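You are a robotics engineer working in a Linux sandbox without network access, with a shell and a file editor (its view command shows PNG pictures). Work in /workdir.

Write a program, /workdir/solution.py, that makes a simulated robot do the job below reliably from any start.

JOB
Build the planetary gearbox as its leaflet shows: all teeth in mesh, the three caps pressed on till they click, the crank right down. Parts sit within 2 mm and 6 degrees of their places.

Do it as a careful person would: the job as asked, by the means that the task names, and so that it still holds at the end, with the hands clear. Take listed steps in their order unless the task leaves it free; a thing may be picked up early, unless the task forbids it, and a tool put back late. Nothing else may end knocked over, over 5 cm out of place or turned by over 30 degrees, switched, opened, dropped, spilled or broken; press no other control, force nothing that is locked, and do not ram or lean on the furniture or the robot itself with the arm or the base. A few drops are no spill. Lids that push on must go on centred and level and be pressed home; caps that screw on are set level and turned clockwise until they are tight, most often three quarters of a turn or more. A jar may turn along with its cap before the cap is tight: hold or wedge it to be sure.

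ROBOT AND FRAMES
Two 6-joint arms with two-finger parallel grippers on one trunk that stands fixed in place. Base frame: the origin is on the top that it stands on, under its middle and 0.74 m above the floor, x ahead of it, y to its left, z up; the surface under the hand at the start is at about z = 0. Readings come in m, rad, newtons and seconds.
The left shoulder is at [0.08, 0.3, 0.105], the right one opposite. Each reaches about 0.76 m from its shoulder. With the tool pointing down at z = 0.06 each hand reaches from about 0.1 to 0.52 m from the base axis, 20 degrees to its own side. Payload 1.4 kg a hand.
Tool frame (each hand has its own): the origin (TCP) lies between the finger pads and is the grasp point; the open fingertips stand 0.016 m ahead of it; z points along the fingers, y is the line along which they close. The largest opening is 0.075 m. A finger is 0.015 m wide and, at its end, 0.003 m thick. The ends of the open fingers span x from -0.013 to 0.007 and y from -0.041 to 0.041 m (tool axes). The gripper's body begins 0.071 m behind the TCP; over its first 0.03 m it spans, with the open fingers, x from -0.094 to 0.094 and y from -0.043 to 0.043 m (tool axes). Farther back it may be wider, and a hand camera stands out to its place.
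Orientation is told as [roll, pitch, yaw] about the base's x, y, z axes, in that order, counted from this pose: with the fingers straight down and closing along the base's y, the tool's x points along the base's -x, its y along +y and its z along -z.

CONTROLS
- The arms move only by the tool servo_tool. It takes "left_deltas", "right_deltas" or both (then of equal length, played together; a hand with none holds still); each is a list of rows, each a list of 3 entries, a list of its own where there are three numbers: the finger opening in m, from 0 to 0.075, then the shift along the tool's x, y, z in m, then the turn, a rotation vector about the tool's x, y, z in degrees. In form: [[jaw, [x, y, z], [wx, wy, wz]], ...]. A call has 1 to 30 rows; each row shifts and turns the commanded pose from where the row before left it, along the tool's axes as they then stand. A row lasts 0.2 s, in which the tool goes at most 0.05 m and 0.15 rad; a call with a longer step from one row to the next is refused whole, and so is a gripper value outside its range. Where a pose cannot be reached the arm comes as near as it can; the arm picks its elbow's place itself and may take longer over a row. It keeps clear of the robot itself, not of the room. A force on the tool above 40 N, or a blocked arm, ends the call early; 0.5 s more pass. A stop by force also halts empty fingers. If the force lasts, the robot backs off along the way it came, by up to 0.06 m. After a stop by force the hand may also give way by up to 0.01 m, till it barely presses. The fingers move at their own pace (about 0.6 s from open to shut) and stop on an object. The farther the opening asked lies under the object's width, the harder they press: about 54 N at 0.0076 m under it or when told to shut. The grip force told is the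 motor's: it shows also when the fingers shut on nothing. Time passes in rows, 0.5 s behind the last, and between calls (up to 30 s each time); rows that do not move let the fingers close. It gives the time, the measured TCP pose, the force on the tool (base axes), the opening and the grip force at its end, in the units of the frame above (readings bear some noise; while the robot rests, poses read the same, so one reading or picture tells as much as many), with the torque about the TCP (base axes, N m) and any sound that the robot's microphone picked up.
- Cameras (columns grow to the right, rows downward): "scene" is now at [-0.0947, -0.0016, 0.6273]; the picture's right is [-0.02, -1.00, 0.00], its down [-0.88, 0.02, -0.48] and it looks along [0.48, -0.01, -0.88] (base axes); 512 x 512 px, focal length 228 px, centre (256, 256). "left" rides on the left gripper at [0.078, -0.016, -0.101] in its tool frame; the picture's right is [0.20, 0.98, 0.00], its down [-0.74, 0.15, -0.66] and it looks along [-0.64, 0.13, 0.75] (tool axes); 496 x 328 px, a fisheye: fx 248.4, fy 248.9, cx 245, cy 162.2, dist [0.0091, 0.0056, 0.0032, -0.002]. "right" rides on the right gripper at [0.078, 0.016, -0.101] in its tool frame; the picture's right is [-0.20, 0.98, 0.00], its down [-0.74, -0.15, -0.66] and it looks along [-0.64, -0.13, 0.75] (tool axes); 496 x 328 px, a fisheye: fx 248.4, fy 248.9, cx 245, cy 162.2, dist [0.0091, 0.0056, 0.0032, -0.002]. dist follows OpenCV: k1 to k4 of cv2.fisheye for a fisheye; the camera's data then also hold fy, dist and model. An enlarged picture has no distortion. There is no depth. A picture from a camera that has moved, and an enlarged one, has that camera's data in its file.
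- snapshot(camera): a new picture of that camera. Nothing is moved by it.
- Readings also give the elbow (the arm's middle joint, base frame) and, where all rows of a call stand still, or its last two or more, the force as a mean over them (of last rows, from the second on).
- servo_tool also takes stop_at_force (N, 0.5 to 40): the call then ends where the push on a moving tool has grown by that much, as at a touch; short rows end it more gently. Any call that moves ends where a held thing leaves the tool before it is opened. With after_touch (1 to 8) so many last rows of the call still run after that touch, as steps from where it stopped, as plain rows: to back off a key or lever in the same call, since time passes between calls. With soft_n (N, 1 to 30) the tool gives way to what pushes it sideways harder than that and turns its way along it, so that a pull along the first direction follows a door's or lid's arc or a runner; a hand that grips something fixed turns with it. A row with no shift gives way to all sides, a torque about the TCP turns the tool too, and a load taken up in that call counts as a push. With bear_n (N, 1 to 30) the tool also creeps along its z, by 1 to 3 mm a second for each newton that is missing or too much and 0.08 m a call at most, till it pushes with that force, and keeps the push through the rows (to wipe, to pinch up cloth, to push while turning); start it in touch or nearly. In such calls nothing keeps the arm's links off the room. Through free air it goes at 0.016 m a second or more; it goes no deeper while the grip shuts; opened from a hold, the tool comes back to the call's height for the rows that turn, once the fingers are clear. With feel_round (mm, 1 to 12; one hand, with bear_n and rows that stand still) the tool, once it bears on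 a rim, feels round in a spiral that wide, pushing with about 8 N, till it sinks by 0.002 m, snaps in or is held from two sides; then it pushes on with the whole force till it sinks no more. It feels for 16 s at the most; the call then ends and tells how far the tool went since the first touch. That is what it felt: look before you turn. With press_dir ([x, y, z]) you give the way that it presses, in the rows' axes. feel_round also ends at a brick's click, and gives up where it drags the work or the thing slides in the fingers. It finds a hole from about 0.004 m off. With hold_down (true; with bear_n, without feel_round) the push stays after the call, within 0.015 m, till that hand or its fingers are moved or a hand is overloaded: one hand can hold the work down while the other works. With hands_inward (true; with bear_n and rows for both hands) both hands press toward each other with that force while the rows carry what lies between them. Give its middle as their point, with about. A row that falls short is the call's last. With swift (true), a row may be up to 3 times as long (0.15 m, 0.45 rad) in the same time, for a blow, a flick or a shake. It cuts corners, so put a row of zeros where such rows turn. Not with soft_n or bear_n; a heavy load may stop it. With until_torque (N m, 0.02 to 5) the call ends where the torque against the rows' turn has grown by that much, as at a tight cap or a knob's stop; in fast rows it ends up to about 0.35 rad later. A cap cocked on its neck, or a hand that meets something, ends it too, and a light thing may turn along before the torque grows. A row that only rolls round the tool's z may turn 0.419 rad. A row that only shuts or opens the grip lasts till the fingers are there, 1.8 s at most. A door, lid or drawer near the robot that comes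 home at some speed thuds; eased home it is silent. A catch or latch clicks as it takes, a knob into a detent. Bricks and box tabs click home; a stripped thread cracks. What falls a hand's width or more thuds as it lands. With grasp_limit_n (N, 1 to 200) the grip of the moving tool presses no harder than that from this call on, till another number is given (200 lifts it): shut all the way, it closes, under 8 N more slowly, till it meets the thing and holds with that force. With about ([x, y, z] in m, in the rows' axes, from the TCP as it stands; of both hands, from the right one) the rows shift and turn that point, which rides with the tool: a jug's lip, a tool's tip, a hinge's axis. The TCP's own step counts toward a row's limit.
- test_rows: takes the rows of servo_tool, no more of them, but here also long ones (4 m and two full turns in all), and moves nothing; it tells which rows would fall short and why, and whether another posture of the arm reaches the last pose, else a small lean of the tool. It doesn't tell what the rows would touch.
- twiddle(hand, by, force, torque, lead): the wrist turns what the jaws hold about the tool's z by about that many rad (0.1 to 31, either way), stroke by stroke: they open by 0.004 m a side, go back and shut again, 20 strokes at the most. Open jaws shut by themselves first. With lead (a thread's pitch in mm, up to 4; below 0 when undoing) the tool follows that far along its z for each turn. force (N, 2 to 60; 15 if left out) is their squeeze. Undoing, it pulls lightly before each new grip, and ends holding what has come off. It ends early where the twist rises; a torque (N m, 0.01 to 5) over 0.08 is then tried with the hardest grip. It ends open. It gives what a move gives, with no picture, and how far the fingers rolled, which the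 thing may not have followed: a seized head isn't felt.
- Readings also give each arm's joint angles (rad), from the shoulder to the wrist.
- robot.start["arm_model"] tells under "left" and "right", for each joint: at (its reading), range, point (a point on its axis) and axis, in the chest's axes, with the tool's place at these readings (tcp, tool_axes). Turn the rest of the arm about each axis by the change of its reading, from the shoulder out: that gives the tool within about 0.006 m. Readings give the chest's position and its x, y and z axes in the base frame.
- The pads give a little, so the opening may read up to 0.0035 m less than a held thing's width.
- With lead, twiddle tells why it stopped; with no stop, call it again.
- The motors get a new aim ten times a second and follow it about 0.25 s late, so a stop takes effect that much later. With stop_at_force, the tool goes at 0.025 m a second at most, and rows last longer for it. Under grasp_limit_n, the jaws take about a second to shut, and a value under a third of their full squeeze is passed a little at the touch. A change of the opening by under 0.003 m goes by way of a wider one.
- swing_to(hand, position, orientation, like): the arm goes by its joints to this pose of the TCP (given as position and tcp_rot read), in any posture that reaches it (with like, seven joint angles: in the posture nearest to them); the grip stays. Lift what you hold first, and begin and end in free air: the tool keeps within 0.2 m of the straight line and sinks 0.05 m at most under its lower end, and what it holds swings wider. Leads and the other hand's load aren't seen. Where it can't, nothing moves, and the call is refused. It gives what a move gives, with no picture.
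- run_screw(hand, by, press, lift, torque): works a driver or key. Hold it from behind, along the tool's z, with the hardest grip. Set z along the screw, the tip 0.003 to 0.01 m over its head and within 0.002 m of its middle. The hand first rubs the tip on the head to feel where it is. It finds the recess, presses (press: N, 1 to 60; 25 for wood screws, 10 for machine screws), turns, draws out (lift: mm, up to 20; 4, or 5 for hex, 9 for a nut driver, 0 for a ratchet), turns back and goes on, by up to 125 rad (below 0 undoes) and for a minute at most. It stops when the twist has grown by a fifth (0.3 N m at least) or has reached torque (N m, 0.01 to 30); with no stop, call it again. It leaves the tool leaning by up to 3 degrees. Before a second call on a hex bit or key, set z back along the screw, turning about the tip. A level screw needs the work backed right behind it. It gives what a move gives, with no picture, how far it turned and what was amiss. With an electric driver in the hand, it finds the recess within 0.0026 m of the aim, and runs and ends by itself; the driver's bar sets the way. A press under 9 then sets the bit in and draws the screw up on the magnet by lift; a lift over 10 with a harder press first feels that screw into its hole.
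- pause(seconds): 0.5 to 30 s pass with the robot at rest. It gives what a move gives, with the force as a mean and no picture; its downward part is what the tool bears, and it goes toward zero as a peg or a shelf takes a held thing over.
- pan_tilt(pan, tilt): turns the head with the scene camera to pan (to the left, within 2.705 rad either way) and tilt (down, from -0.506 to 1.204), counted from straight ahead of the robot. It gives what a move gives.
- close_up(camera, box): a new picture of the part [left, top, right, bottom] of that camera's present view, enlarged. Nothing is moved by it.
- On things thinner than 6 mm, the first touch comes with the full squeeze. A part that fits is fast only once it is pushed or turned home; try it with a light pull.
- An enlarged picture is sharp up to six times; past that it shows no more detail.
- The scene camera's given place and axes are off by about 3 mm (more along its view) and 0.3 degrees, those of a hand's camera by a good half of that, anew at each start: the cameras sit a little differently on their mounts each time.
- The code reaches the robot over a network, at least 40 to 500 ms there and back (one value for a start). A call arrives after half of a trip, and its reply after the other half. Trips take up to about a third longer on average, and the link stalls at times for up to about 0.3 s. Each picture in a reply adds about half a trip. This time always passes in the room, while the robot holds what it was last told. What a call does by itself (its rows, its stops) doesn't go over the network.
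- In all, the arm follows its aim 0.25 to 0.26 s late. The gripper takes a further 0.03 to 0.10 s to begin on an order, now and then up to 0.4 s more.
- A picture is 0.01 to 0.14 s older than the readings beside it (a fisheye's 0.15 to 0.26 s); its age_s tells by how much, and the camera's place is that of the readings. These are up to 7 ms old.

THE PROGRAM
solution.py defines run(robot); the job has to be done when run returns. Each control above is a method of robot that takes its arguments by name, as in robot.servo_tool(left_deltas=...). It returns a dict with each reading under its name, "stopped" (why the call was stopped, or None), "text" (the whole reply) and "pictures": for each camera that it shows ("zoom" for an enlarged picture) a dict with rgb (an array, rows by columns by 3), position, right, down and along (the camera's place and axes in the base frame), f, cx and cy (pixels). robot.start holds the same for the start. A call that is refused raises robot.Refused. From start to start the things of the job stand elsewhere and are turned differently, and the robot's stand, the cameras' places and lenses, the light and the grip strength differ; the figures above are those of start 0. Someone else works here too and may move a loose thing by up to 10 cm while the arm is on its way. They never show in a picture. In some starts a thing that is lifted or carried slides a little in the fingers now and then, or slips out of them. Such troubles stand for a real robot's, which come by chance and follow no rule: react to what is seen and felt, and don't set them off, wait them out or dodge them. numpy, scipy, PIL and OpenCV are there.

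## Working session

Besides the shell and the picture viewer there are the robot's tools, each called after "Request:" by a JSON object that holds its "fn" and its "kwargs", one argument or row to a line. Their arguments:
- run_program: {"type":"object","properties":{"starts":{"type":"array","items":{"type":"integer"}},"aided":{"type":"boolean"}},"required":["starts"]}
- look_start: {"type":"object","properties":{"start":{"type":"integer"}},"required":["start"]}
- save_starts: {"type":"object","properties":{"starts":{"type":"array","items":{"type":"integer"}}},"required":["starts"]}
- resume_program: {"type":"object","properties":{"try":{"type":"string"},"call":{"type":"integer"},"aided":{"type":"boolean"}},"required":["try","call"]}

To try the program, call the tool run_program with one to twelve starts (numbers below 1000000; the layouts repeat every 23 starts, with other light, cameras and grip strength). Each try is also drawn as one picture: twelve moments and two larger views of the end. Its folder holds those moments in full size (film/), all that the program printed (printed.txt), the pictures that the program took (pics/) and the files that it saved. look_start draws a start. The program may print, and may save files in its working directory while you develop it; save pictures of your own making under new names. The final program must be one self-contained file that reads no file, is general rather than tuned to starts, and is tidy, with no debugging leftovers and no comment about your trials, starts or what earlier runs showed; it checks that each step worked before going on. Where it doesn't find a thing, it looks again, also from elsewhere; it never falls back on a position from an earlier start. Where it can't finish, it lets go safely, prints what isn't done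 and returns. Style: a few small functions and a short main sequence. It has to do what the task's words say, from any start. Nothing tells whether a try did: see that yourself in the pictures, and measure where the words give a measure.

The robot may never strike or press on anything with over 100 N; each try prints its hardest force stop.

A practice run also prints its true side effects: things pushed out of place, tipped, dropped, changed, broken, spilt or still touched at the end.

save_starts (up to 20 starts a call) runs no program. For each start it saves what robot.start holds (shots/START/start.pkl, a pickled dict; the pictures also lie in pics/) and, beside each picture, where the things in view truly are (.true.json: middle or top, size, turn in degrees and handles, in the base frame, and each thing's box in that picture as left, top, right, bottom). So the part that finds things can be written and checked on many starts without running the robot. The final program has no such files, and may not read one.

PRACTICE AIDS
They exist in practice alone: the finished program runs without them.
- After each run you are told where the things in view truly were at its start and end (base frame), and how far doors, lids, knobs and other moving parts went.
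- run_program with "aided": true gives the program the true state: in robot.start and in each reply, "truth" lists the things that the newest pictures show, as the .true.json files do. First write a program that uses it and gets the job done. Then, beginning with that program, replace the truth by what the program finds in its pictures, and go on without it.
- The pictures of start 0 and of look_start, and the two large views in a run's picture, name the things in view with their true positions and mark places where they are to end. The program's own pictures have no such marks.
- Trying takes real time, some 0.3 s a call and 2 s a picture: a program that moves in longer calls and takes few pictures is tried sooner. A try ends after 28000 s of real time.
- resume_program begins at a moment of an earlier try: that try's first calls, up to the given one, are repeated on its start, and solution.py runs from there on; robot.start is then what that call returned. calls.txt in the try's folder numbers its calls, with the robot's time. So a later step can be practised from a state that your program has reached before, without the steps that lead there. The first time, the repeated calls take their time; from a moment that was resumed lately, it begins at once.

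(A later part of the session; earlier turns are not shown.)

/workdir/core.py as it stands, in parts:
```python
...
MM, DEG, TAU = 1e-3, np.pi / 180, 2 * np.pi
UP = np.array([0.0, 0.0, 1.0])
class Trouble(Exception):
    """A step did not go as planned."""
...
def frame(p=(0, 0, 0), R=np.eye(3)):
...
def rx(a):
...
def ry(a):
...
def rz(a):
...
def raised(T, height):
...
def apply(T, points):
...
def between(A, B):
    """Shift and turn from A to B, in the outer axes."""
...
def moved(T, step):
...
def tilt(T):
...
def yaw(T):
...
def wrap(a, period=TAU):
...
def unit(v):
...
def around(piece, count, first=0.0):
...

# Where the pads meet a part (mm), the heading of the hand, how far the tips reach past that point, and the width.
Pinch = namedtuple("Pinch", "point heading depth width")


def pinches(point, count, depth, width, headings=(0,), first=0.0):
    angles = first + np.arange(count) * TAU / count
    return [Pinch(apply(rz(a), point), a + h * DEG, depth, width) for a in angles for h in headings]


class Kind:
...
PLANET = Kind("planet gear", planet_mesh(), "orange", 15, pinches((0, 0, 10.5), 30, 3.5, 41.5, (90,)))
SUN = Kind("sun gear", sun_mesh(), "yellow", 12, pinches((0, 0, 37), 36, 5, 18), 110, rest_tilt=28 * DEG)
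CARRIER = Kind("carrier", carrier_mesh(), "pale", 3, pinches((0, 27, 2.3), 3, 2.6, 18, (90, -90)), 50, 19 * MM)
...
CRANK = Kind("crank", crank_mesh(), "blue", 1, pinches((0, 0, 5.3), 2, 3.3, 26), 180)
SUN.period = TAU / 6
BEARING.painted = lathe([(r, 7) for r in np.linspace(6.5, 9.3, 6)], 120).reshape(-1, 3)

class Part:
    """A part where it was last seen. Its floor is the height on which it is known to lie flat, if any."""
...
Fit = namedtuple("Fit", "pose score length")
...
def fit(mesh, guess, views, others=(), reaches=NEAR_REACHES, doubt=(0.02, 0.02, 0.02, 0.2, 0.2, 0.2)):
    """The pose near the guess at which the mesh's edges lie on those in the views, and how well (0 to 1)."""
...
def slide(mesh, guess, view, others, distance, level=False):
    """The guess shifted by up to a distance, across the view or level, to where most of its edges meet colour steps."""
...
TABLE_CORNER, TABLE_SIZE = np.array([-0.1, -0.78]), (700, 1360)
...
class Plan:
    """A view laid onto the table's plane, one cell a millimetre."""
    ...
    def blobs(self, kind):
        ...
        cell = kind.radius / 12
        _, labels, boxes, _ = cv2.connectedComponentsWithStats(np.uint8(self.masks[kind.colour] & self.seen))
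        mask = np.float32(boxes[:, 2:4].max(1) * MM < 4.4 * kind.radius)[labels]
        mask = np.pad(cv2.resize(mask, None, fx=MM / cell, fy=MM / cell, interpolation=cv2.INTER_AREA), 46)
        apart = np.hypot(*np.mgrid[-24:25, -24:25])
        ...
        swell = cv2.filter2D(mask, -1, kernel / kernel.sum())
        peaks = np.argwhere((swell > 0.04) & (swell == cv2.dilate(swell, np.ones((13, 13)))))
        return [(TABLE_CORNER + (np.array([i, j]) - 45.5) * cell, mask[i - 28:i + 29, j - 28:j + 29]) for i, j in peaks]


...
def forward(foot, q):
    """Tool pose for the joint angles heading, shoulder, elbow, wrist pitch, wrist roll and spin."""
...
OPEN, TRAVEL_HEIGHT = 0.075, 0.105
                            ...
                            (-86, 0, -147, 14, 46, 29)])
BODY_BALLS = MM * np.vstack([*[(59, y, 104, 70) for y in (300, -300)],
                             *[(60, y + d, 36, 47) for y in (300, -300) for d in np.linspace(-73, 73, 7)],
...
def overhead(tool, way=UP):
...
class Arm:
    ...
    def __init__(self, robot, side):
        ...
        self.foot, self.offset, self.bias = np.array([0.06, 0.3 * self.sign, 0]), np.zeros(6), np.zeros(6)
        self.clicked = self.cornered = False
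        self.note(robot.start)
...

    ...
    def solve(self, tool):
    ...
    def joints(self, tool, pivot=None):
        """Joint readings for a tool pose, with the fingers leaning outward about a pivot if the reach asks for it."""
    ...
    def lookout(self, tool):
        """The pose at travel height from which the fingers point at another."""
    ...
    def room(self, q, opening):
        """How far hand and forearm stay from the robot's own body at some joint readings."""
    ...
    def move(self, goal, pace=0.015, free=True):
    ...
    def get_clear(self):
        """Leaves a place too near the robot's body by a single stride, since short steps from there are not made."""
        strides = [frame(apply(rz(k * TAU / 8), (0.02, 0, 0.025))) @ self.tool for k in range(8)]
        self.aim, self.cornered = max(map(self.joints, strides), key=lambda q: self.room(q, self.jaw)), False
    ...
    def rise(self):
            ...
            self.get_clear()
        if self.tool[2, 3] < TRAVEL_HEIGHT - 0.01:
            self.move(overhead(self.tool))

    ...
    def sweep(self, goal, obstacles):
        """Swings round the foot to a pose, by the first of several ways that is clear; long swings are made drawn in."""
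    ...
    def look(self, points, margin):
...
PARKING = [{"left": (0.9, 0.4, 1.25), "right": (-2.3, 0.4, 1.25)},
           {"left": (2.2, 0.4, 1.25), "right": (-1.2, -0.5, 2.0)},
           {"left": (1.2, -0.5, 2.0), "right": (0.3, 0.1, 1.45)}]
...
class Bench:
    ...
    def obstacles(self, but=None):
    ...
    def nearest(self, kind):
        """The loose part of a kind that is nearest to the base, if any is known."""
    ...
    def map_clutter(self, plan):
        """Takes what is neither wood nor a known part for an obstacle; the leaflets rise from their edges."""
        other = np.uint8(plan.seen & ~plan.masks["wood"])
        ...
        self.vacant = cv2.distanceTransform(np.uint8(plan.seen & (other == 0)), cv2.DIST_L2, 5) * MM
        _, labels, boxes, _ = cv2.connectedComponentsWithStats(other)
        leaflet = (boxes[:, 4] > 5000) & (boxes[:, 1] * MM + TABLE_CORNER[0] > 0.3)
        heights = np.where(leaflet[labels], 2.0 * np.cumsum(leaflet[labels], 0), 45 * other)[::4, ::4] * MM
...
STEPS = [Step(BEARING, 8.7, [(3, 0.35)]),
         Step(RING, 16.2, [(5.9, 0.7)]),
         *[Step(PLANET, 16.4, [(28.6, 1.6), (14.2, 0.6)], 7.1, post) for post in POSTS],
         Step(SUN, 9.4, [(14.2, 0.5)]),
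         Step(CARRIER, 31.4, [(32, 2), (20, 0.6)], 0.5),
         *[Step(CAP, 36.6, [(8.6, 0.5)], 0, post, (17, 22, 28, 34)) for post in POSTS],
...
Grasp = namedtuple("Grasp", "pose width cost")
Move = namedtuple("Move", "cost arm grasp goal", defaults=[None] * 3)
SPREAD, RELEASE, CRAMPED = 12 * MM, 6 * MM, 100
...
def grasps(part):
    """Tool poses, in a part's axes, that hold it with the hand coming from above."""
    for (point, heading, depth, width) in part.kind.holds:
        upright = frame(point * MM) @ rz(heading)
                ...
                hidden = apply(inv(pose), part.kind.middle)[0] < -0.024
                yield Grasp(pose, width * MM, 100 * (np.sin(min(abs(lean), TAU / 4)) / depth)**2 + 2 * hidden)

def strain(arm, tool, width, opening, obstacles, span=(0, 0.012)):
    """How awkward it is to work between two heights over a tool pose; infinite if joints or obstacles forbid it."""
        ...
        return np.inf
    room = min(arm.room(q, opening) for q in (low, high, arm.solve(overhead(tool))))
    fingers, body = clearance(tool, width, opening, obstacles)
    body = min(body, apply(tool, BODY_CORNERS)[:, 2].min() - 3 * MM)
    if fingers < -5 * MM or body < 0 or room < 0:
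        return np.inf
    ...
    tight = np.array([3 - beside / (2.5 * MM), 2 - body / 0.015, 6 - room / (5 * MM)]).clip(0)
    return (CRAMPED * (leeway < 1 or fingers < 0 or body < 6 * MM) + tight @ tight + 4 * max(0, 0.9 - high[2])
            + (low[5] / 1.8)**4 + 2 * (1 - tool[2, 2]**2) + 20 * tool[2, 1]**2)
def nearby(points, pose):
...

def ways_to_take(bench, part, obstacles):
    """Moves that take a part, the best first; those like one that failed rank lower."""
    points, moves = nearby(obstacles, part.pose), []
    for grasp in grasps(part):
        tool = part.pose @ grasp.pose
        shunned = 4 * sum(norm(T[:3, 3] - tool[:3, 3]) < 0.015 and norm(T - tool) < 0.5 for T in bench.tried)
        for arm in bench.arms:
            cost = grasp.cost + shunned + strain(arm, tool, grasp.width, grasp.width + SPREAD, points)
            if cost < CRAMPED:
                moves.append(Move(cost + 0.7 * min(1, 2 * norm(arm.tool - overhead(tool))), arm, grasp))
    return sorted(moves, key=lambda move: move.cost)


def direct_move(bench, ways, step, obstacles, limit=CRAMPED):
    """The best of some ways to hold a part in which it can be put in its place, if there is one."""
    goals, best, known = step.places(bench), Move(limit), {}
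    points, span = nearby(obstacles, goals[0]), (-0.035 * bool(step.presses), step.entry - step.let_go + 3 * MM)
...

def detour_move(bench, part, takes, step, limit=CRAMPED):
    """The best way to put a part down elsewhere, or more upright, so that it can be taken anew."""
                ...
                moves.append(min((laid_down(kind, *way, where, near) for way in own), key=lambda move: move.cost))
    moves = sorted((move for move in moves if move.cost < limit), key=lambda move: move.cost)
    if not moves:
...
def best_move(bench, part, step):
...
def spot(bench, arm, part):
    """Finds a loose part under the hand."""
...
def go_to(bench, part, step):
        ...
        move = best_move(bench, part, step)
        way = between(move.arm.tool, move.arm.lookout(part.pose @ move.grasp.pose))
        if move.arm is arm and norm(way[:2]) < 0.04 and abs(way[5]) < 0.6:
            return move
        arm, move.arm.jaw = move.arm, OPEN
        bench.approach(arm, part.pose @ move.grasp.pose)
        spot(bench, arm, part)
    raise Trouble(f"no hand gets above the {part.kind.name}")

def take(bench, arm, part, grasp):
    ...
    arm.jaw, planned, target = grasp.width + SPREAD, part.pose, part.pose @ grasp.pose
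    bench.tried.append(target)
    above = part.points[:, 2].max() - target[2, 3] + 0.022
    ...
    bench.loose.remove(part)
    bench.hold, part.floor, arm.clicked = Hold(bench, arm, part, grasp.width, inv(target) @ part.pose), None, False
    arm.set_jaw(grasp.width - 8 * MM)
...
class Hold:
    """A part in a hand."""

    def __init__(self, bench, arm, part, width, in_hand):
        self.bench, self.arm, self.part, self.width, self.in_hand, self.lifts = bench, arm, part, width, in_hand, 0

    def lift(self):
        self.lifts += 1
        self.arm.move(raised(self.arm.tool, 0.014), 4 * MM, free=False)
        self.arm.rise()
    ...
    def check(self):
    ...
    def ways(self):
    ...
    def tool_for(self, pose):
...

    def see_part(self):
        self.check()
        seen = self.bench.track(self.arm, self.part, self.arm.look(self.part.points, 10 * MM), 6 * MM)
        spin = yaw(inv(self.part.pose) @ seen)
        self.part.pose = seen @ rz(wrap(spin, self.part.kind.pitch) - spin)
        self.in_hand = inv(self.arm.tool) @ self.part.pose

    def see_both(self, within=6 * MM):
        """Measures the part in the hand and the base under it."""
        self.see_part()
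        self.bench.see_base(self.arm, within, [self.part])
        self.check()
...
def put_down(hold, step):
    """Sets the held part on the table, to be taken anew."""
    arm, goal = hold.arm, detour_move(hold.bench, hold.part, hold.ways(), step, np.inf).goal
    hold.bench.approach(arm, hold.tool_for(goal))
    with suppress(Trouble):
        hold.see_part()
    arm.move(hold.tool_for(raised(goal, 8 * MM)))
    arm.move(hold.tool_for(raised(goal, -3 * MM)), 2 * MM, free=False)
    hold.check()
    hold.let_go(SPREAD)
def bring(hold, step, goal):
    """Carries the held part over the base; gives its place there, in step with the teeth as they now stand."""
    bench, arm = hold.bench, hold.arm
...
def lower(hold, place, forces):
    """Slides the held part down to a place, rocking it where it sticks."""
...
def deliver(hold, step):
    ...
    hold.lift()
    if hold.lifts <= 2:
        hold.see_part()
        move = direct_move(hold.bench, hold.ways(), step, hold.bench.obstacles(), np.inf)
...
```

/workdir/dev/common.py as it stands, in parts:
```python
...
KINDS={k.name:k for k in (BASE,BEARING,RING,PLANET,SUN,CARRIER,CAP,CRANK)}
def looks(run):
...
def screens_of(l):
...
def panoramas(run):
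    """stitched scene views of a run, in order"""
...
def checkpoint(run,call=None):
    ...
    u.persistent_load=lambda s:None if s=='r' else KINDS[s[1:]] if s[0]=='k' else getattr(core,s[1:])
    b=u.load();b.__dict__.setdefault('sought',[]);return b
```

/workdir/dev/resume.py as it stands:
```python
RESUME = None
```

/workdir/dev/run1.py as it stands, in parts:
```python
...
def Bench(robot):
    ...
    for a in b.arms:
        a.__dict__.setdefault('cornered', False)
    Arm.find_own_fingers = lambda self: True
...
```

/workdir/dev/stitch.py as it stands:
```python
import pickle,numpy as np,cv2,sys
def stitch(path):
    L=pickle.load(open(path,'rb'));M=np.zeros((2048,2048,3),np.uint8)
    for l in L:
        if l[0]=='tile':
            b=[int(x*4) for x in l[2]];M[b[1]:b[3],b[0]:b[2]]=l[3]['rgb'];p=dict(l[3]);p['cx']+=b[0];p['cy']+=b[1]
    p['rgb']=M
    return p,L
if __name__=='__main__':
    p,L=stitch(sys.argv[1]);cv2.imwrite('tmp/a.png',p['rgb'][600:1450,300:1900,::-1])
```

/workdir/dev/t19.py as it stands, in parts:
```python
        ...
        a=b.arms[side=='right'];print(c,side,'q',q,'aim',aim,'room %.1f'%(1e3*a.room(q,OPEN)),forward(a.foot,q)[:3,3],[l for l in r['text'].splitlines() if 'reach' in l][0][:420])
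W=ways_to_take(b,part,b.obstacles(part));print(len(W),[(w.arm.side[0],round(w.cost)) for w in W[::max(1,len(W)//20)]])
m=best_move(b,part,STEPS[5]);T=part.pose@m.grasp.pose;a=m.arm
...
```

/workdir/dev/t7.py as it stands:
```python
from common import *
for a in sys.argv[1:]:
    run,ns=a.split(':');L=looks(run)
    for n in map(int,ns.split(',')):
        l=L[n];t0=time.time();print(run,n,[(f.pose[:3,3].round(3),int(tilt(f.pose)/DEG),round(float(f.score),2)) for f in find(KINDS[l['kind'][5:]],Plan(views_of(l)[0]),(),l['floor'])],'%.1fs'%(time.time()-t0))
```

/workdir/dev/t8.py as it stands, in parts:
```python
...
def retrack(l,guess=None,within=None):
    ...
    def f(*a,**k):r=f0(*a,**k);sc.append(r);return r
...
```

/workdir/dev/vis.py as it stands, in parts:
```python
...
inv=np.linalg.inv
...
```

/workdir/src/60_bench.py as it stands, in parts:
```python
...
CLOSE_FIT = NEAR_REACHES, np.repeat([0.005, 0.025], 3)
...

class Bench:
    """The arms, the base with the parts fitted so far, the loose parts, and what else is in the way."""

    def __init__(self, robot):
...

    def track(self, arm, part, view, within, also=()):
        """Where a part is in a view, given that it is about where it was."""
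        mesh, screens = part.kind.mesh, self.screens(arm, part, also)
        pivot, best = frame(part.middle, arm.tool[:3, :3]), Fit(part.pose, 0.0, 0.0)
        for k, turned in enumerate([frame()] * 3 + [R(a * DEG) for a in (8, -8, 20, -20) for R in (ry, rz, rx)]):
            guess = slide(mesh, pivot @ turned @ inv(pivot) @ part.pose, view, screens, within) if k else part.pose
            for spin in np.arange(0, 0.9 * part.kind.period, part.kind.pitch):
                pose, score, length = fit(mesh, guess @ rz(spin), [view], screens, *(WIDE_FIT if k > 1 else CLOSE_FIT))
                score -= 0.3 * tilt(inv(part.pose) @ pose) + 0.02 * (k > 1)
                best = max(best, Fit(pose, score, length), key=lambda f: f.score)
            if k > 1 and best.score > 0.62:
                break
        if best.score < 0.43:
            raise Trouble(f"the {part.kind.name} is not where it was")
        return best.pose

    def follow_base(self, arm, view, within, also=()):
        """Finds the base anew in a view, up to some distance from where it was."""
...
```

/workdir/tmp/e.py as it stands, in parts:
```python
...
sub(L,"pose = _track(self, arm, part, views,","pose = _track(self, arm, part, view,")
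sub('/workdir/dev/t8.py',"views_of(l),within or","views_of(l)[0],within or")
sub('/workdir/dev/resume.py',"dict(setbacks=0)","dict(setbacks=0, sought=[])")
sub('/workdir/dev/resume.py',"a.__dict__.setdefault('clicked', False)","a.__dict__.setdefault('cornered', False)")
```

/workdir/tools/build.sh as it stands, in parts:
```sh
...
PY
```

```bash
cd /workdir && export OMP_NUM_THREADS=1 OPENBLAS_NUM_THREADS=1 && cp -r src tmp/src_024 && cat tools/sub.py && python - <<'E'
import sys;sys.path.insert(0,'tools')
from sub import *
# spare holds
sub('25','''# Where the pads meet a part (mm), the heading of the hand, how far the tips reach past that point, and the width.
Pinch = namedtuple("Pinch", "point heading depth width")


def pinches(point, count, depth, width, headings=(0,), first=0.0):
    angles = first + np.arange(count) * TAU / count
    return [Pinch(apply(rz(a), point), a + h * DEG, depth, width) for a in angles for h in headings]
''','''# Where the pads meet a part (mm), the heading of the hand, how far the tips reach past that point, and the width.
# A spare pinch only serves to fetch a part from where no other reaches it.
Pinch = namedtuple("Pinch", "point heading depth width spare")


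def pinches(point, count, depth, width, headings=(0,), first=0.0, spare=False):
    angles = first + np.arange(count) * TAU / count
    return [Pinch(apply(rz(a), point), a + h * DEG, depth, width, spare) for a in angles for h in headings]
''')
sub('25','''SUN.period = TAU / 6
''','''PLANET.holds += pinches((17.5, 0, 8), 15, 3.5, 25.5, (0, 180), TAU / 30, spare=True)
SUN.holds += pinches((0, 0, 12), 36, 4, 34, spare=True)
CARRIER.holds += pinches((0, 50, 2.3), 3, 2.6, 18, (90, -90), spare=True)
CRANK.holds += pinches((48, 0, 23), 12, 5, 15.5, spare=True)
SUN.period = TAU / 6
''')
# blobs
sub('35','''        _, labels, boxes, _ = cv2.connectedComponentsWithStats(np.uint8(self.masks[kind.colour] & self.seen))
        mask = np.float32(boxes[:, 2:4].max(1) * MM < 4.4 * kind.radius)[labels]
''','''        _, labels, boxes, middles = cv2.connectedComponentsWithStats(np.uint8(self.masks[kind.colour] & self.seen))
        sizes = boxes[:, 2:4].max(1) * MM / kind.radius
        mask = np.float32(sizes < 4.4)[labels]
''')
sub('35','''        peaks = np.argwhere((swell > 0.04) & (swell == cv2.dilate(swell, np.ones((13, 13)))))
''','''        peaks = list(np.argwhere((swell > 0.04) & (swell == cv2.dilate(swell, np.ones((13, 13))))))
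        for middle in middles[(sizes < 3) & (boxes[:, 4] * MM**2 > 0.5 * kind.radius**2), ::-1] * MM / cell + 46:
            if all(norm(middle - peak) > 4 for peak in peaks):
                peaks.append(middle.astype(int))
''')
# lookout
sub('55','''BODY_BALLS = MM * np.vstack([*[(59, y, 104, 70) for y in (300, -300)],''','''BODY_BALLS = MM * np.vstack([*[(59, y, z, r) for y in (300, -300) for z, r in ((104, 70), (185, 45))],''')
fn('55','lookout','''    def lookout(self, tool, backing=True):
        """A pose at travel height, straight over another or back along its fingers, and clear of the robot's body."""
        above = overhead(tool, tool[:3, 2] if backing and norm(tool[:3, 3] - self.foot) > 0.28 else UP)
        best = self.joints(above, tool[:3, 3])
        for aside in np.arange(0.015, 0.13, 0.015):
            if self.room(best, self.jaw) < 0.012:
                others = [self.joints(frame(shift) @ above, tool[:3, 3]) for shift in around((aside, 0, 0), 8)]
                best = max(best, *others, key=lambda q: self.room(q, self.jaw))
        return forward(self.foot, best + self.offset)
''')
sub('55','self.move(overhead(self.tool))','self.move(self.lookout(self.tool, backing=False))')
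sub('55','[frame(apply(rz(k * TAU / 8), (0.02, 0, 0.025))) @ self.tool for k in range(8)]','[frame(shift) @ self.tool for shift in around((0.02, 0, 0.025), 8)]')
# planner
sub('70','for (point, heading, depth, width) in','for point, heading, depth, width, spare in')
sub('70','''                yield Grasp(pose, width * MM, 100 * (np.sin(min(abs(lean), TAU / 4)) / depth)**2 + 2 * hidden)''',
'''                slant = np.sin(min(abs(lean), TAU / 4)) / depth
                yield Grasp(pose, width * MM, 100 * slant**2 + 2 * hidden + CRAMPED * spare)''')
sub('70','''    room = min(arm.room(q, opening) for q in (low, high, arm.solve(overhead(tool))))
''','''    room = min(arm.room(low, opening), arm.room(high, opening))
''')
sub('70','if fingers < -5 * MM or body < 0 or room < 0:','if fingers < -5 * MM or body < 0 or room < -0.02:')
sub('70','(leeway < 1 or fingers < 0 or body < 6 * MM)','(leeway < 1 or fingers < 0 or body < 6 * MM or room < 3 * MM)')
fn('70','ways_to_take','''def ways_to_take(bench, part, obstacles):
    """Moves that take a part, the best first; cramped ones only if there are no others. Those like one that failed
    rank lower."""
    points, moves = nearby(obstacles, part.pose), []
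    failed = [(arm, T) for arm, T in bench.tried if norm(T[:3, 3] - part.middle) < part.kind.radius + 0.03]
    for grasp in grasps(part):
        if grasp.cost >= CRAMPED and any(move.cost < CRAMPED for move in moves):
            break
        tool = part.pose @ grasp.pose
        for arm in bench.arms:
            cost = grasp.cost + strain(arm, tool, grasp.width, grasp.width + SPREAD, points)
            shunned = sum(1 + 4 * (norm(T - tool) < 0.5) for other, T in failed if other is arm)
            if cost < np.inf:
                moves.append(Move(cost + shunned * (1 + cost / 20) + 0.7 * min(1, 2 * norm(arm.tool - overhead(tool))), arm, grasp))
    return sorted([move for move in moves if move.cost < CRAMPED] or moves, key=lambda move: move.cost)
''')
sub('70','def detour_move(bench, part, takes, step, limit=CRAMPED):','def detour_move(bench, part, takes, step):')
sub('70','if move.cost < limit), key','if move.cost < np.inf), key')
sub('85','hold.ways(), step, np.inf).goal','hold.ways(), step).goal')
# plates are flat
sub('60','''        _, labels, boxes, _ = cv2.connectedComponentsWithStats(other)
''','''        for i, j in (np.int32((arm.foot[:2] - TABLE_CORNER) / MM) for arm in self.arms):
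            other[i - 48:i + 48, j - 115:j + 115] = 0
        _, labels, boxes, _ = cv2.connectedComponentsWithStats(other)
''')
sub('60','"""Takes what is neither wood nor a known part for an obstacle; the leaflets rise from their edges."""','"""Takes what is not wood, a known part or an arm\'s foot for an obstacle; the leaflets rise from their edges."""')
E
tools/build.sh; cat > dev/t22.py <<'E'
from common import *
for run,kind,st in (('024_start47',SUN,5),('024_start53',PLANET,4),('024_start56',PLANET,4)):
    b=checkpoint(run);part=b.nearest(kind);b.map_clutter(Plan(panoramas(run)[-1]));t0=time.time()
    W=ways_to_take(b,part,b.obstacles(part));print(part.middle.round(3)*1e3,len(W),[(w.arm.side[0],round(w.cost),round(w.grasp.cost)) for w in W[:30:3]])
    m=best_move(b,part,STEPS[st]);T=part.pose@m.grasp.pose;a=m.arm;Lk=a.lookout(T)
    print(a.side,round(m.cost),T[:3,3],T[:3,2],T[:3,0],a.solve(T),'room',[round(1e3*a.room(a.solve(X),m.grasp.width+SPREAD)) for X in (T,raised(T,.035),Lk)],'lookout',Lk[:3,3],'goal',m.goal[:3,3],'%.1fs'%(time.time()-t0))
E
python dev/t22.py
```

```text
"""edit helper: sub(file, old, new); fn(file, name, newtext) replaces a def/class by name"""
import re,glob
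def path(f):return glob.glob(f'/workdir/src/{f}*')[0] if '/' not in f else f
def sub(f,old,new):
    p=path(f);s=open(p).read();assert s.count(old)==1,(f,old,s.count(old));open(p,'w').write(s.replace(old,new))
def fn(f,name,new):
    p=path(f);L=open(p).read().split('\n');I=[i for i,l in enumerate(L) if re.match(r'\s*(def|class) %s\b'%name,l)];assert len(I)==1,(f,name,I)
    i=I[0];ind=len(L[i])-len(L[i].lstrip());j=i+1
    while j<len(L) and (not L[j].strip() or len(L[j])-len(L[j].lstrip())>ind):j+=1
    if new.strip():
        while not L[j-1].strip():j-=1
    open(p,'w').write('\n'.join(L[:i]+(new.strip('\n').split('\n') if new.strip() else [])+L[j:]))
[ 147. -283.   14.] 19 [('r', 7, 4), ('r', 9, 4), ('r', 11, 4), ('r', 19, 4), ('r', 20, 4), ('r', 22, 4), ('r', 28, 4)]
right 11 [ 0.15 -0.26  0.02] [-0.24 -0.53 -0.81] [-0.03 -0.84  0.55] [ 0.89  0.25  2.27  1.2  -0.12  0.51] room [24, 28, 23] lookout [ 0.15 -0.25  0.12] goal [ 0.22 -0.13  0.  ] 2.9s
[ 107. -238.    1.] 33 [('r', 112, 101), ('r', 142, 0), ('r', 149, 0), ('r', 164, 1), ('r', 181, 0), ('r', 194, 0), ('r', 235, 101), ('r', 254, 100), ('r', 273, 101), ('r', 286, 100)]
right 112 [ 0.13 -0.24  0.02] [-0.34  0.01 -0.94] [-0.94  0.04  0.34] [ 0.33 -0.11  2.5   1.06  0.15 -0.35] room [19, 13, 31] lookout [ 0.16 -0.24  0.1 ] goal [ 0.26 -0.08  0.  ] 5.7s
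[ 96. 205.   4.] 38 [('r', 117, 103), ('r', 155, 2), ('r', 165, 0), ('r', 182, 0), ('r', 199, 1), ('r', 247, 103), ('r', 264, 101), ('l', 272, 100), ('l', 279, 103), ('l', 280, 100)]
right 119 [0.12 0.2  0.02] [-0.61  0.18 -0.77] [-0.74  0.21  0.64] [ 1.16  1.17  0.71  1.32  0.72 -1.41] room [18, 16, 96] lookout [0.19 0.16 0.1 ] goal [ 0.2 -0.1  0. ] 7.0s
```

```bash
cd /workdir && export OMP_NUM_THREADS=1 OPENBLAS_NUM_THREADS=1 && python - <<'E'
import sys;sys.path.insert(0,'tools')
from sub import *
sub('80','''        bench.approach(arm, part.pose @ move.grasp.pose)
        spot(bench, arm, part)
''','''        bench.tried.append((arm, tool))
        bench.approach(arm, tool)
        spot(bench, arm, part)
        bench.tried.pop()
    bench.tried.append((arm, tool))
''')
sub('80','''        way = between(move.arm.tool, move.arm.lookout(part.pose @ move.grasp.pose))
''','''        tool = part.pose @ move.grasp.pose
        way = between(move.arm.tool, move.arm.lookout(tool))
''')
sub('80','bench.tried.append(target)','bench.tried.append((arm, target))')
sub('80','Hold(bench, arm, part, grasp.width, inv(target) @ part.pose)','Hold(bench, arm, part, grasp, inv(target) @ part.pose)')
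sub('80','''    """A part in a hand."""

    def __init__(self, bench, arm, part, width, in_hand):
        self.bench, self.arm, self.part, self.width, self.in_hand, self.lifts = bench, arm, part, width, in_hand, 0

    def lift(self):
        self.lifts += 1
''','''    """A part in a hand, with the number of tries left to fit it from this grip."""

    def __init__(self, bench, arm, part, grasp, in_hand):
        self.bench, self.arm, self.part, self.width, self.in_hand = bench, arm, part, grasp.width, in_hand
        self.tries = 2 if grasp.cost < CRAMPED else 0

    def lift(self):
''')
sub('85','''    if hold.lifts <= 2:
''','''    if hold.tries:
        hold.tries -= 1
''')
sub('85','''    arm.move(hold.tool_for(raised(goal, 8 * MM)))
    arm.move(hold.tool_for(raised(goal, -3 * MM)), 2 * MM, free=False)
''','''    for height in np.array([52, 41, 30, 19, 8, -3]) * MM:
        tool = hold.tool_for(raised(goal, height))
        arm.move(tool, 0.015 if height > 0.05 else 3 * MM, free=False)
        if arm.tool[2, 3] > tool[2, 3] + 7 * MM and height < 0.05:
            break
''')
sub('85','"""Sets the held part on the table, to be taken anew."""','"""Lowers the held part till the table holds it back, to be taken anew."""')
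sub('85','''    bench.approach(arm, hold.tool_for(goal))
    hold.see_both(0.05)
''','''    beside = frame((0, 0.028 * arm.sign * (step.kind is CRANK), 0))
    bench.approach(arm, hold.tool_for(goal) @ beside)
    hold.see_both(0.05)
''')
sub('85','''    """Carries the held part over the base; gives its place there, in step with the teeth as they now stand."""''','''    """Carries the held part over the base, the crank at first beside the hexagon that it would hide; gives the
    part's place on the base, in step with the teeth as they now stand."""''')
fn('60','track','''    def track(self, arm, part, view, within, also=()):
        """Where a part is in a view, given that it is about where it was or has swung between the fingertips."""
        mesh, screens, held = part.kind.mesh, self.screens(arm, part, also), self.hold and self.hold.part is part
        pivot = arm.tool @ frame((0, 0, 0.013)) if held else frame(part.middle, arm.tool[:3, :3])
        best = Fit(part.pose, 0.0, 0.0)
        for k, turned in enumerate([frame()] * 3 + NUDGES + (SWINGS if held else [])):
            guess = slide(mesh, pivot @ turned @ inv(pivot) @ part.pose, view, screens, within) if k else part.pose
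            for spin in np.arange(0, 0.9 * part.kind.period, part.kind.pitch):
                pose, score, length = fit(mesh, guess @ rz(spin), [view], screens, *(WIDE_FIT if k > 1 else CLOSE_FIT))
                score -= min(0.12, 0.3 * tilt(inv(part.pose) @ pose)) + 0.02 * (k > 1)
                best = max(best, Fit(pose, score, length), key=lambda f: f.score)
            if k > 1 and best.score > 0.62:
                break
        if best.score < 0.43:
            raise Trouble(f"the {part.kind.name} is not where it was")
        return best.pose
''')
sub('60','''

class Bench:''','''NUDGES = [about(a * DEG) for a in (8, -8, 20, -20) for about in (ry, rz, rx)]
SWINGS = [ry(side * a * DEG) for a in range(32, 100, 12) for side in (1, -1)]


class Bench:''')
E
tools/build.sh; sed -n 1,16p src/60_bench.py; cat dev/t8.py; python dev/t7.py 024_start46:139,140,141,142
```

```text
# ---------------------------------------------------------------- what is known of the bench

PARKING = [{"left": (0.9, 0.4, 1.25), "right": (-2.3, 0.4, 1.25)},
           {"left": (2.2, 0.4, 1.25), "right": (-1.2, -0.5, 2.0)},
           {"left": (1.2, -0.5, 2.0), "right": (0.3, 0.1, 1.45)}]
CLOSE_FIT = NEAR_REACHES, np.repeat([0.005, 0.025], 3)
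WIDE_FIT = FAR_REACHES, np.repeat([0.02, 0.1], 3)
SPIN_FIT = (8, 5, 3, 2), (0.002, 0.002, 0.002, 0.01, 0.01, 0.2)
NUDGES = [about(a * DEG) for a in (8, -8, 20, -20) for about in (ry, rz, rx)]
SWINGS = [ry(side * a * DEG) for a in range(32, 100, 12) for side in (1, -1)]


class Bench:
    """The arms, the base with the parts fitted so far, the loose parts, and what else is in the way."""

    def __init__(self, robot):
import sys;sys.path.insert(0,'/workdir/dev')
from common import *
import core,types
def retrack(l,guess=None,within=None):
    b=types.SimpleNamespace(screens=lambda *a:screens_of(l));arm=types.SimpleNamespace(tool=l['tool'])
    sc=[];f0=core.fit
    def f(*a,**k):r=f0(*a,**k);sc.append(r);return r
    core.fit=f
    try:T=Bench.track(b,arm,Part(KINDS[l['kind']],l['guess'] if guess is None else guess),views_of(l)[0],within or l['within'])
    except Trouble:T=None
    core.fit=f0
    return T,max([r.score for r in sc if T is None or r.pose is T]),len(sc)
if __name__=='__main__':
  for a in sys.argv[1:]:
    run,ns=a.split(':');L=looks(run);hand=ns.endswith('h');a,b=map(int,ns.rstrip('h').split('-'))
    l=L[a];T=l['found'][0] if 'found' in l else l['pose'];kind=l['kind'].replace('find ','');tool=l.get('tool')
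    for n in range(a+('found' in l),b+1):
        l=L[n]
        if l['kind']!=kind:continue
        g=l['tool']@inv(tool)@T if hand else T
        U,s,k=retrack(l,g)
        if U is None:print(n,'fail %.2f'%s);continue
        d=between(g,U);print(n,d[:3]*1e3,d[3:]/DEG,'s%.2f n%d'%(s,k),'old %.2f'%l['score'],'tilt %.1f'%(tilt(U)/DEG));T=U;tool=l['tool']
024_start46 139 [(array([ 0.39, -0.26,  0.02]), 0, 1.05)] 1.3s
024_start46 140 [(array([ 0.39, -0.26,  0.02]), 0, 1.06), (array([ 0.46, -0.16,  0.05]), 49, 0.55)] 1.5s
024_start46 141 [(array([ 0.39, -0.26,  0.02]), 0, 1.05)] 1.2s
024_start46 142 [(array([ 0.39, -0.26,  0.02]), 0, 1.07), (array([ 0.47, -0.16,  0.05]), 49, 0.58)] 1.6s
```

```bash
cd /workdir && export OMP_NUM_THREADS=1 OPENBLAS_NUM_THREADS=1 && python - <<'E'
import sys;sys.path.insert(0,'tools')
from sub import *
sub('80','''        self.see_part()
        self.bench.see_base''','''        before = self.in_hand
        self.see_part()
        if tilt(inv(before) @ self.in_hand) > 12 * DEG:
            raise Trouble(f"the {self.part.kind.name} has swung in the fingers")
        self.bench.see_base''')
sub('/workdir/dev/t8.py',"b=types.SimpleNamespace(screens=lambda *a:screens_of(l))","part=Part(KINDS[l['kind']],l['guess'] if guess is None else guess);b=types.SimpleNamespace(screens=lambda *a:screens_of(l),hold=l['within']==6*MM and l['kind']!='base' and types.SimpleNamespace(part=part))")
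sub('/workdir/dev/t8.py',"arm,Part(KINDS[l['kind']],l['guess'] if guess is None else guess),views","arm,part,views")
E
tools/build.sh; python dev/t8.py 024_start54:129-132h
cat > dev/t23.py <<'E'
# wrong in-hand guesses: swung about the fingertips and slid along the fingers
from t8 import *
from multiprocessing import Pool
cv2.setNumThreads(1)
def job(run):
    L=looks(run);rng=np.random.default_rng(int(run.split('t')[-1]));seen=set();out=[]
    for n,l in L.items():
        if l.get('within')!=6*MM or l['kind']=='base' or l['pose'] is None or l['kind'] in seen or L.get(n+1,l)['kind']!='base':continue
        seen.add(l['kind'])
        for a,d in ((rng.choice([-1,1])*rng.uniform(15,60),2e-3),(0,8e-3)):
            p=l['tool']@frame((0,0,.013));t=rng.random()*TAU
            T,s,k=retrack(l,p@frame((d*np.cos(t),0,d*np.sin(t)))@ry(a*DEG)@inv(p)@l['pose'])
            out.append((l['kind'],a!=0,'fail' if T is None else 'ok' if norm((T-l['pose'])[:3,3])<2.5e-3 and tilt(inv(T)@l['pose'])<3*DEG else 'wrong%.2f'%s))
    return out
import collections
R=sum(Pool(2).map(job,[r.split('/')[-1] for r in sorted(glob.glob('/workdir/runs/023_start*'))]),[])
for k in KINDS:print(k,[dict(collections.Counter(x[2] for x in R if x[:2]==(k,s))) for s in (1,0)])
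E
time python dev/t23.py
```

```text
129 [ 0.01  0.   -0.02] [-0.04 -0.01 -0.01] s0.85 n3 old 0.85 tilt 1.3
130 [ -0.88  10.34 -24.32] [57.8   0.61 -1.83] s0.82 n17 old 0.25 tilt 57.2
131 [ 0.01 -0.07 -0.17] [-0.08 -0.17 -0.04] s0.72 n3 old 0.20 tilt 59.4
132 [-0.07  0.13 -0.03] [-0.25 -0.07 -0.04] s0.86 n3 old 0.31 tilt 57.4
base [{}, {}]
bearing [{'ok': 12}, {'ok': 12}]
ring gear [{'ok': 11}, {'ok': 11}]
planet gear [{'ok': 11}, {'ok': 11}]
sun gear [{'ok': 11}, {'ok': 11}]
carrier [{'ok': 11}, {'ok': 11}]
cap [{'ok': 11}, {'ok': 10, 'wrong0.73': 1}]
crank [{'ok': 9, 'fail': 2}, {'ok': 10, 'fail': 1}]
real	1m10.579s
user	2m4.820s
sys	0m6.582s
```

```bash
cd /workdir && export OMP_NUM_THREADS=1 OPENBLAS_NUM_THREADS=1 && python - <<'E'
import sys;sys.path.insert(0,'tools')
from sub import *
fn('55','overhead','')
sub('55','''        above = overhead(tool, tool[:3, 2] if backing and norm(tool[:3, 3] - self.foot) > 0.28 else UP)
''','''        way = tool[:3, 2] if backing and norm(tool[:3, 3] - self.foot) > 0.28 else UP
        above = frame(way * max(0, self.height - tool[2, 3]) / way[2]) @ tool
''')
sub('55','self.tool[2, 3] < TRAVEL_HEIGHT - 0.01','self.tool[2, 3] < self.height - 0.01')
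sub('55','self.clicked = self.cornered = False','self.height, self.clicked, self.cornered = TRAVEL_HEIGHT, False, False')
sub('70','''            if cost < np.inf:
                moves.append(Move(cost + shunned * (1 + cost / 20) + 0.7 * min(1, 2 * norm(arm.tool - overhead(tool))), arm, grasp))
''','''            if cost < np.inf:
                way = min(0.7, 1.4 * norm((arm.tool - tool)[:2]))
                moves.append(Move(cost + shunned * (1 + cost / 20) + way, arm, grasp))
''')
sub('80','arm, move.arm.jaw = move.arm, OPEN','arm, move.arm.jaw, move.arm.height = move.arm, OPEN, TRAVEL_HEIGHT')
fn('80','see_part','''    def see_part(self):
        """Measures the part in the hand, and sets the travel height by how far it hangs down."""
        arm, part = self.arm, self.part
        self.check()
        arm.height = TRAVEL_HEIGHT + 0.7 * part.kind.radius
        seen = self.bench.track(arm, part, arm.look(part.points, 10 * MM), 6 * MM)
        spin = yaw(inv(part.pose) @ seen)
        part.pose = seen @ rz(wrap(spin, part.kind.pitch) - spin)
        self.in_hand = inv(arm.tool) @ part.pose
        arm.height = max(TRAVEL_HEIGHT, 0.068 + arm.tool[2, 3] - part.points[:, 2].min())
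''')
E
grep -n overhead src/*; tools/build.sh; cat > dev/t24.py <<'E'
from common import *
from multiprocessing import Pool
cv2.setNumThreads(1)
def job(run):
    b=checkpoint(run,min(int(f.split('_')[-1][:-4]) for f in glob.glob(f'/workdir/runs/{run}/ckpt*')));P=Plan(panoramas(run)[0]);b.map_clutter(P)
    rng=np.random.default_rng(int(run.split('t')[-1]));out=[]
    for part in b.loose:
        P0=part.pose;pts=b.obstacles(part);tree=KDTree(pts[:,:2]);n=0
        for _ in range(60):
            T=frame(apply(rz(rng.random()*TAU),(rng.uniform(.05,.1),0,0)))@frame((*P0[:2,3],0))@rz(rng.random()*TAU)
            if part.kind is SUN:T=T@rx(rng.choice([28,108])*DEG)
            part.pose=T;part.pose=raised(T,-part.points[:,2].min());xy=part.points[::10,:2]
            if tree.query(xy)[0].min()<.008 or min(norm(xy-c,axis=1).min() for c in ((.06,.3),(.06,-.3),(0,0)))<.055 or min(norm(xy-p[:2],axis=1).min() for p in b.pegs)<.05:continue
            W=ways_to_take(b,part,pts);n+=1
            c='none' if not W else 'easy' if W[0].cost<100 else 'spare' if W[0].grasp.cost>=100 and W[0].cost<200 else 'cramped'
            if W:
                a=W[0].arm;tool=part.pose@W[0].grasp.pose;Lk=a.lookout(tool);q0=a.q;a.q=np.r_[PARKING[0][a.side],1.45,0,0];got=[]
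                a.follow=got.extend;a.sweep(Lk,pts[pts[:,2]>.065]);a.q=q0
                if min(a.room(q,OPEN) for q in got)<.003:c+='+route'
                up=raised(tool,part.points[:,2].max()-tool[2,3]+.022)
                if min(a.room(a.joints(moved(Lk,t*between(Lk,up))),W[0].grasp.width+SPREAD) for t in (.3,.6,1))<.002:c+='+down'
                s=apply(inv(Lk@a.mount),part.middle);uv=a.lens['f']*np.arctan2(norm(s[:2]),s[2])*unit(s[:2])
                if abs(uv[1])>140 or uv[1]>90:c+='+unseen'
            if not P.seen[tuple(((part.middle[:2]-TABLE_CORNER)/MM).astype(int))]:c+='+offscene'
            out.append((part.kind.name,c,tuple((part.middle[:2]*1e3).astype(int).tolist()),int(run.split('t')[-1])%23))
            if n==6:break
        part.pose=P0
    return out
import collections
R=sum(Pool(2).map(job,['024_start%d'%k for k in (46,47,48,49,50,51,53,54,55,56,57)]+['023_start52']),[])
for k in KINDS:print(k,dict(collections.Counter(x[1] for x in R if x[0]==k)))
print([x for x in R if x[1] not in('easy','spare')])
E
time python dev/t24.py
```

```text
multiprocessing.pool.RemoteTraceback: 
"""
Traceback (most recent call last):
  File "/workdir/dev/t24.py", line 17, in job
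    a=W[0].arm;tool=part.pose@W[0].grasp.pose;Lk=a.lookout(tool);q0=a.q;a.q=np.r_[PARKING[0][a.side],1.45,0,0];got=[]
                                                 ~~~~~~~~~^^^^^^
  File "/workdir/core.py", line 610, in lookout
    above = frame(way * max(0, self.height - tool[2, 3]) / way[2]) @ tool
                               ^^^^^^^^^^^
AttributeError: 'Arm' object has no attribute 'height'
"""

The above exception was the direct cause of the following exception:

Traceback (most recent call last):
  File "/workdir/dev/t24.py", line 30, in <module>
    R=sum(Pool(2).map(job,['024_start%d'%k for k in (46,47,48,49,50,51,53,54,55,56,57)]+['023_start52']),[])
          ~~~~~~~~~~~^^^^^^^^^^^^^^^^^^^^^^^^^^^^^^^^^^^^^^^^^^^^^^^^^^^^^^^^^^^^^^^^^^^^^^^^^^^^^^^^^^^
AttributeError: 'Arm' object has no attribute 'height'

real	0m3.863s
user	0m5.254s
sys	0m0.822s
```

```bash
cd /workdir && export OMP_NUM_THREADS=1 OPENBLAS_NUM_THREADS=1 && python - <<'E'
import sys;sys.path.insert(0,'tools')
from sub import *
sub('/workdir/dev/common.py',"b.__dict__.setdefault('sought',[]);return b","b.__dict__.setdefault('sought',[]);b.tried=[t for t in b.tried if len(t)==2];[a.__dict__.setdefault('height',TRAVEL_HEIGHT) for a in b.arms];return b")
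sub('/workdir/dev/resume.py',"a.__dict__.setdefault('cornered', False)","a.__dict__.setdefault('height', TRAVEL_HEIGHT)\n    b.tried = []")
E
time python dev/t24.py
```

```text
base {}
bearing {'easy': 71, 'none': 1}
ring gear {'easy': 72}
planet gear {'easy': 201, 'cramped+down': 6, 'cramped+route+down': 1, 'spare': 5, 'easy+route': 3}
sun gear {'easy': 67, 'none': 3, 'cramped+down': 2}
carrier {'easy': 64}
cap {'easy': 216}
crank {'easy': 71, 'spare+unseen': 1}
[('planet gear', 'cramped+down', (48, 188), 0), ('planet gear', 'cramped+route+down', (44, 208), 1), ('planet gear', 'cramped+down', (56, 208), 1), ('sun gear', 'none', (81, -231), 1), ('sun gear', 'cramped+down', (76, -210), 1), ('sun gear', 'none', (53, -203), 1), ('sun gear', 'cramped+down', (54, -190), 1), ('sun gear', 'none', (78, -216), 5), ('crank', 'spare+unseen', (379, 66), 5), ('planet gear', 'cramped+down', (78, -200), 7), ('planet gear', 'cramped+down', (56, -202), 7), ('bearing', 'none', (86, -389), 8), ('planet gear', 'cramped+down', (60, -198), 8), ('planet gear', 'easy+route', (-37, 119), 9), ('planet gear', 'easy+route', (-38, 132), 9), ('planet gear', 'cramped+down', (73, 208), 10), ('planet gear', 'easy+route', (41, -94), 6)]Traceback (most recent call last):
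  File "<stdin>", line 4, in <module>
  File "/workdir/tools/sub.py", line 5, in sub
    p=path(f);s=open(p).read();assert s.count(old)==1,(f,old,s.count(old));open(p,'w').write(s.replace(old,new))
                                      ^^^^^^^^^^^^^^^
AssertionError: ('/workdir/dev/resume.py', "a.__dict__.setdefault('cornered', False)", 0)

real	1m6.406s
user	2m7.399s
sys	0m1.477s
```

```bash
cd /workdir && export OMP_NUM_THREADS=1 OPENBLAS_NUM_THREADS=1 && python - <<'E'
import sys;sys.path.insert(0,'tools')
from sub import *
sub('/workdir/dev/run1.py',"a.__dict__.setdefault('cornered', False)","a.__dict__.setdefault('height', TRAVEL_HEIGHT)\n    b.tried = []")
E
cat > dev/t25.py <<'E'
from common import *
b=checkpoint('024_start55');rng=np.random.default_rng(0);bad=0;n=0
for x,y in [(x,y) for x in np.arange(-.06,.1,.03) for y in (-.17,-.14,-.11,-.08,.08,.11,.14,.17)]:
    part=Part(PLANET,frame((x,y,0)));W=ways_to_take(b,part,np.zeros((0,3)))
    for w in [w for w in W if w.cost<140][:9:3]:
        a=w.arm;tool=part.pose@w.grasp.pose;Lk=a.lookout(tool);a.q=np.r_[PARKING[0][a.side],1.45,0,0];got=[];a.jaw=OPEN
        a.follow=got.extend;a.sweep(Lk,np.zeros((0,3)));r=[a.room(q,OPEN) for q in got];n+=1
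        if min(r)<.004:bad+=1;print('%.2f %.2f'%(x,y),a.side,round(w.cost),'room %.0f at %d/%d'%(min(r)*1e3,np.argmin(r),len(r)),got[np.argmin(r)],got[-1],'%.0f'%(r[-1]*1e3))
print(bad,n)
E
python dev/t25.py
```

```text
-0.06 -0.17 right 0 room 4 at 51/56 [ 2.   -0.24  2.09  1.32 -0.05 -0.75] [ 2.16 -0.24  2.09  1.32 -0.05 -0.75] 13
-0.06 -0.17 right 1 room -7 at 47/55 [ 1.95 -0.1   2.02  1.42 -0.02 -0.13] [ 2.39 -0.1   2.02  1.42 -0.02 -0.13] 24
-0.06 -0.14 right 1 room -28 at 45/51 [ 2.11 -0.1   1.98  1.29 -0.05  0.3 ] [ 2.37 -0.1   1.98  1.29 -0.05  0.3 ] 23
-0.06 -0.14 right 1 room -15 at 49/57 [ 1.94 -0.16  2.03  1.3  -0.05  0.89] [ 2.41 -0.16  2.03  1.3  -0.05  0.89] 52
-0.06 -0.14 right 1 room -33 at 39/52 [ 1.89  0.24  1.64  1.44 -0.05  0.06] [ 2.4   0.07  1.86  1.42 -0.06  0.06] 22
-0.06 -0.11 right 1 room -7 at 40/52 [ 1.92 -0.19  2.04  1.32 -0.05  1.03] [ 2.34 -0.11  1.99  1.3  -0.05  1.17] 32
-0.06 -0.11 right 1 room -21 at 39/52 [ 1.92 -0.11  2.    1.35 -0.18  0.9 ] [ 2.44 -0.03  1.95  1.34 -0.2   1.06] 42
-0.06 -0.08 right 2 room -4 at 38/51 [ 1.88 -0.18  2.06  1.33 -0.2   1.1 ] [ 2.38 -0.02  1.94  1.29 -0.22  1.33] 33
-0.06 -0.08 right 6 room -22 at 48/53 [ 2.21 -0.3   2.18  1.   -0.7  -1.09] [ 2.39 -0.3   2.18  1.   -0.7  -1.09] 19
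-0.06 -0.08 right 7 room -4 at 43/52 [ 2.29 -0.14  2.04  1.39 -0.71 -1.68] [ 2.47 -0.05  1.97  1.37 -0.74 -1.73] 15
-0.06 0.08 left 2 room -1 at 25/37 [-1.85 -0.18  2.11  1.29  0.25 -1.02] [-2.47 -0.08  2.08  1.25  0.31 -1.38] 50
-0.06 0.11 left 1 room -6 at 28/38 [-1.92 -0.19  2.06  1.31 -0.03 -0.81] [-2.28 -0.11  2.01  1.29 -0.03 -0.94] 29
-0.06 0.11 left 1 room -17 at 30/38 [-2.08 -0.15  2.04  1.3  -0.03 -0.5 ] [-2.27 -0.1   2.01  1.29 -0.03 -0.54] 12
-0.06 0.11 left 1 room -23 at 28/38 [-2.01 -0.1   2.02  1.36  0.09 -0.72] [-2.37 -0.    1.95  1.36  0.1  -0.85] 40
-0.06 0.14 left 1 room -18 at 33/39 [-2.06 -0.15  2.04  1.29 -0.03 -0.5 ] [-2.31 -0.15  2.04  1.29 -0.03 -0.5 ] 25
-0.06 0.14 left 1 room 3 at 38/46 [-1.93 -0.22  2.11  1.31 -0.03 -1.04] [-2.4  -0.22  2.11  1.31 -0.03 -1.04] 61
-0.06 0.17 left 1 room 4 at 34/40 [-1.96 -0.23  2.11  1.31 -0.03  0.43] [-2.2  -0.23  2.11  1.31 -0.03  0.43] 27
-0.06 0.17 left 1 room 4 at 33/40 [-1.9  -0.22  2.1   1.31 -0.03  0.27] [-2.24 -0.22  2.1   1.31 -0.03  0.27] 22
-0.03 -0.17 right 1 room -1 at 48/55 [ 2.09 -0.16  2.07  1.41 -0.15  0.62] [ 2.46 -0.16  2.07  1.41 -0.15  0.62] 46
-0.03 -0.17 right 2 room -34 at 47/53 [ 2.09  0.05  1.94  1.51 -0.08  0.11] [ 2.35  0.05  1.94  1.51 -0.08  0.11] 23
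-0.03 -0.14 right 1 room -8 at 47/52 [ 2.06 -0.19  2.05  1.31 -0.05  0.64] [ 2.24 -0.19  2.05  1.31 -0.05  0.64] 19
-0.03 -0.08 right 9 room -12 at 58/65 [ 2.01 -0.25  2.2   1.18 -0.4   1.72] [ 2.42 -0.25  2.2   1.18 -0.4   1.72] 37
-0.03 -0.08 right 16 room -1 at 41/50 [ 2.23 -0.19  2.14  1.26 -0.38  1.39] [ 2.42 -0.15  2.12  1.23 -0.4   1.5 ] 29
-0.03 0.14 left 1 room -20 at 33/38 [-2.11 -0.05  2.    1.41  0.02 -0.31] [-2.28 -0.05  2.    1.41  0.02 -0.31] 14
-0.03 0.14 left 1 room -1 at 36/43 [-1.99 -0.17  2.1   1.37  0.1  -0.84] [-2.38 -0.17  2.1   1.37  0.1  -0.84] 47
-0.03 0.17 left 2 room -15 at 33/41 [-1.99 -0.05  2.07  1.48  0.14 -0.5 ] [-2.49 -0.05  2.07  1.48  0.14 -0.5 ] 33
-0.03 0.17 left 3 room -27 at 33/39 [-2.07  0.02  2.    1.51  0.06 -0.25] [-2.34  0.02  2.    1.51  0.06 -0.25] 31
0.00 -0.17 right 2 room -21 at 45/51 [ 2.01 -0.02  2.02  1.5  -0.17  0.37] [ 2.28 -0.02  2.02  1.5  -0.17  0.37] 23
0.00 -0.17 right 6 room -14 at 46/53 [ 1.98 -0.06  2.06  1.49 -0.21  0.49] [ 2.36 -0.06  2.06  1.49 -0.21  0.49] 35
0.00 -0.14 right 2 room -25 at 48/55 [ 1.95 -0.04  2.03  1.45 -0.28  0.71] [ 2.35 -0.04  2.03  1.45 -0.28  0.71] 48
0.00 0.14 left 4 room -22 at 33/39 [-1.96 -0.01  2.03  1.47  0.15 -0.54] [-2.24 -0.01  2.03  1.47  0.15 -0.54] 21
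0.00 0.17 left 9 room 2 at 33/39 [-2.05 -0.07  2.12  1.5   0.15 -0.23] [-2.32 -0.07  2.12  1.5   0.15 -0.23] 22
0.00 0.17 left 12 room -9 at 33/38 [-2.07 -0.05  2.08  1.5   0.09 -0.34] [-2.24 -0.05  2.08  1.5   0.09 -0.34] 23
0.03 -0.11 left 3 room -6 at 34/38 [-1.61  0.36  1.46  1.18  0.26  0.98] [-1.73  0.36  1.46  1.18  0.26  0.98] 13
34 140
```

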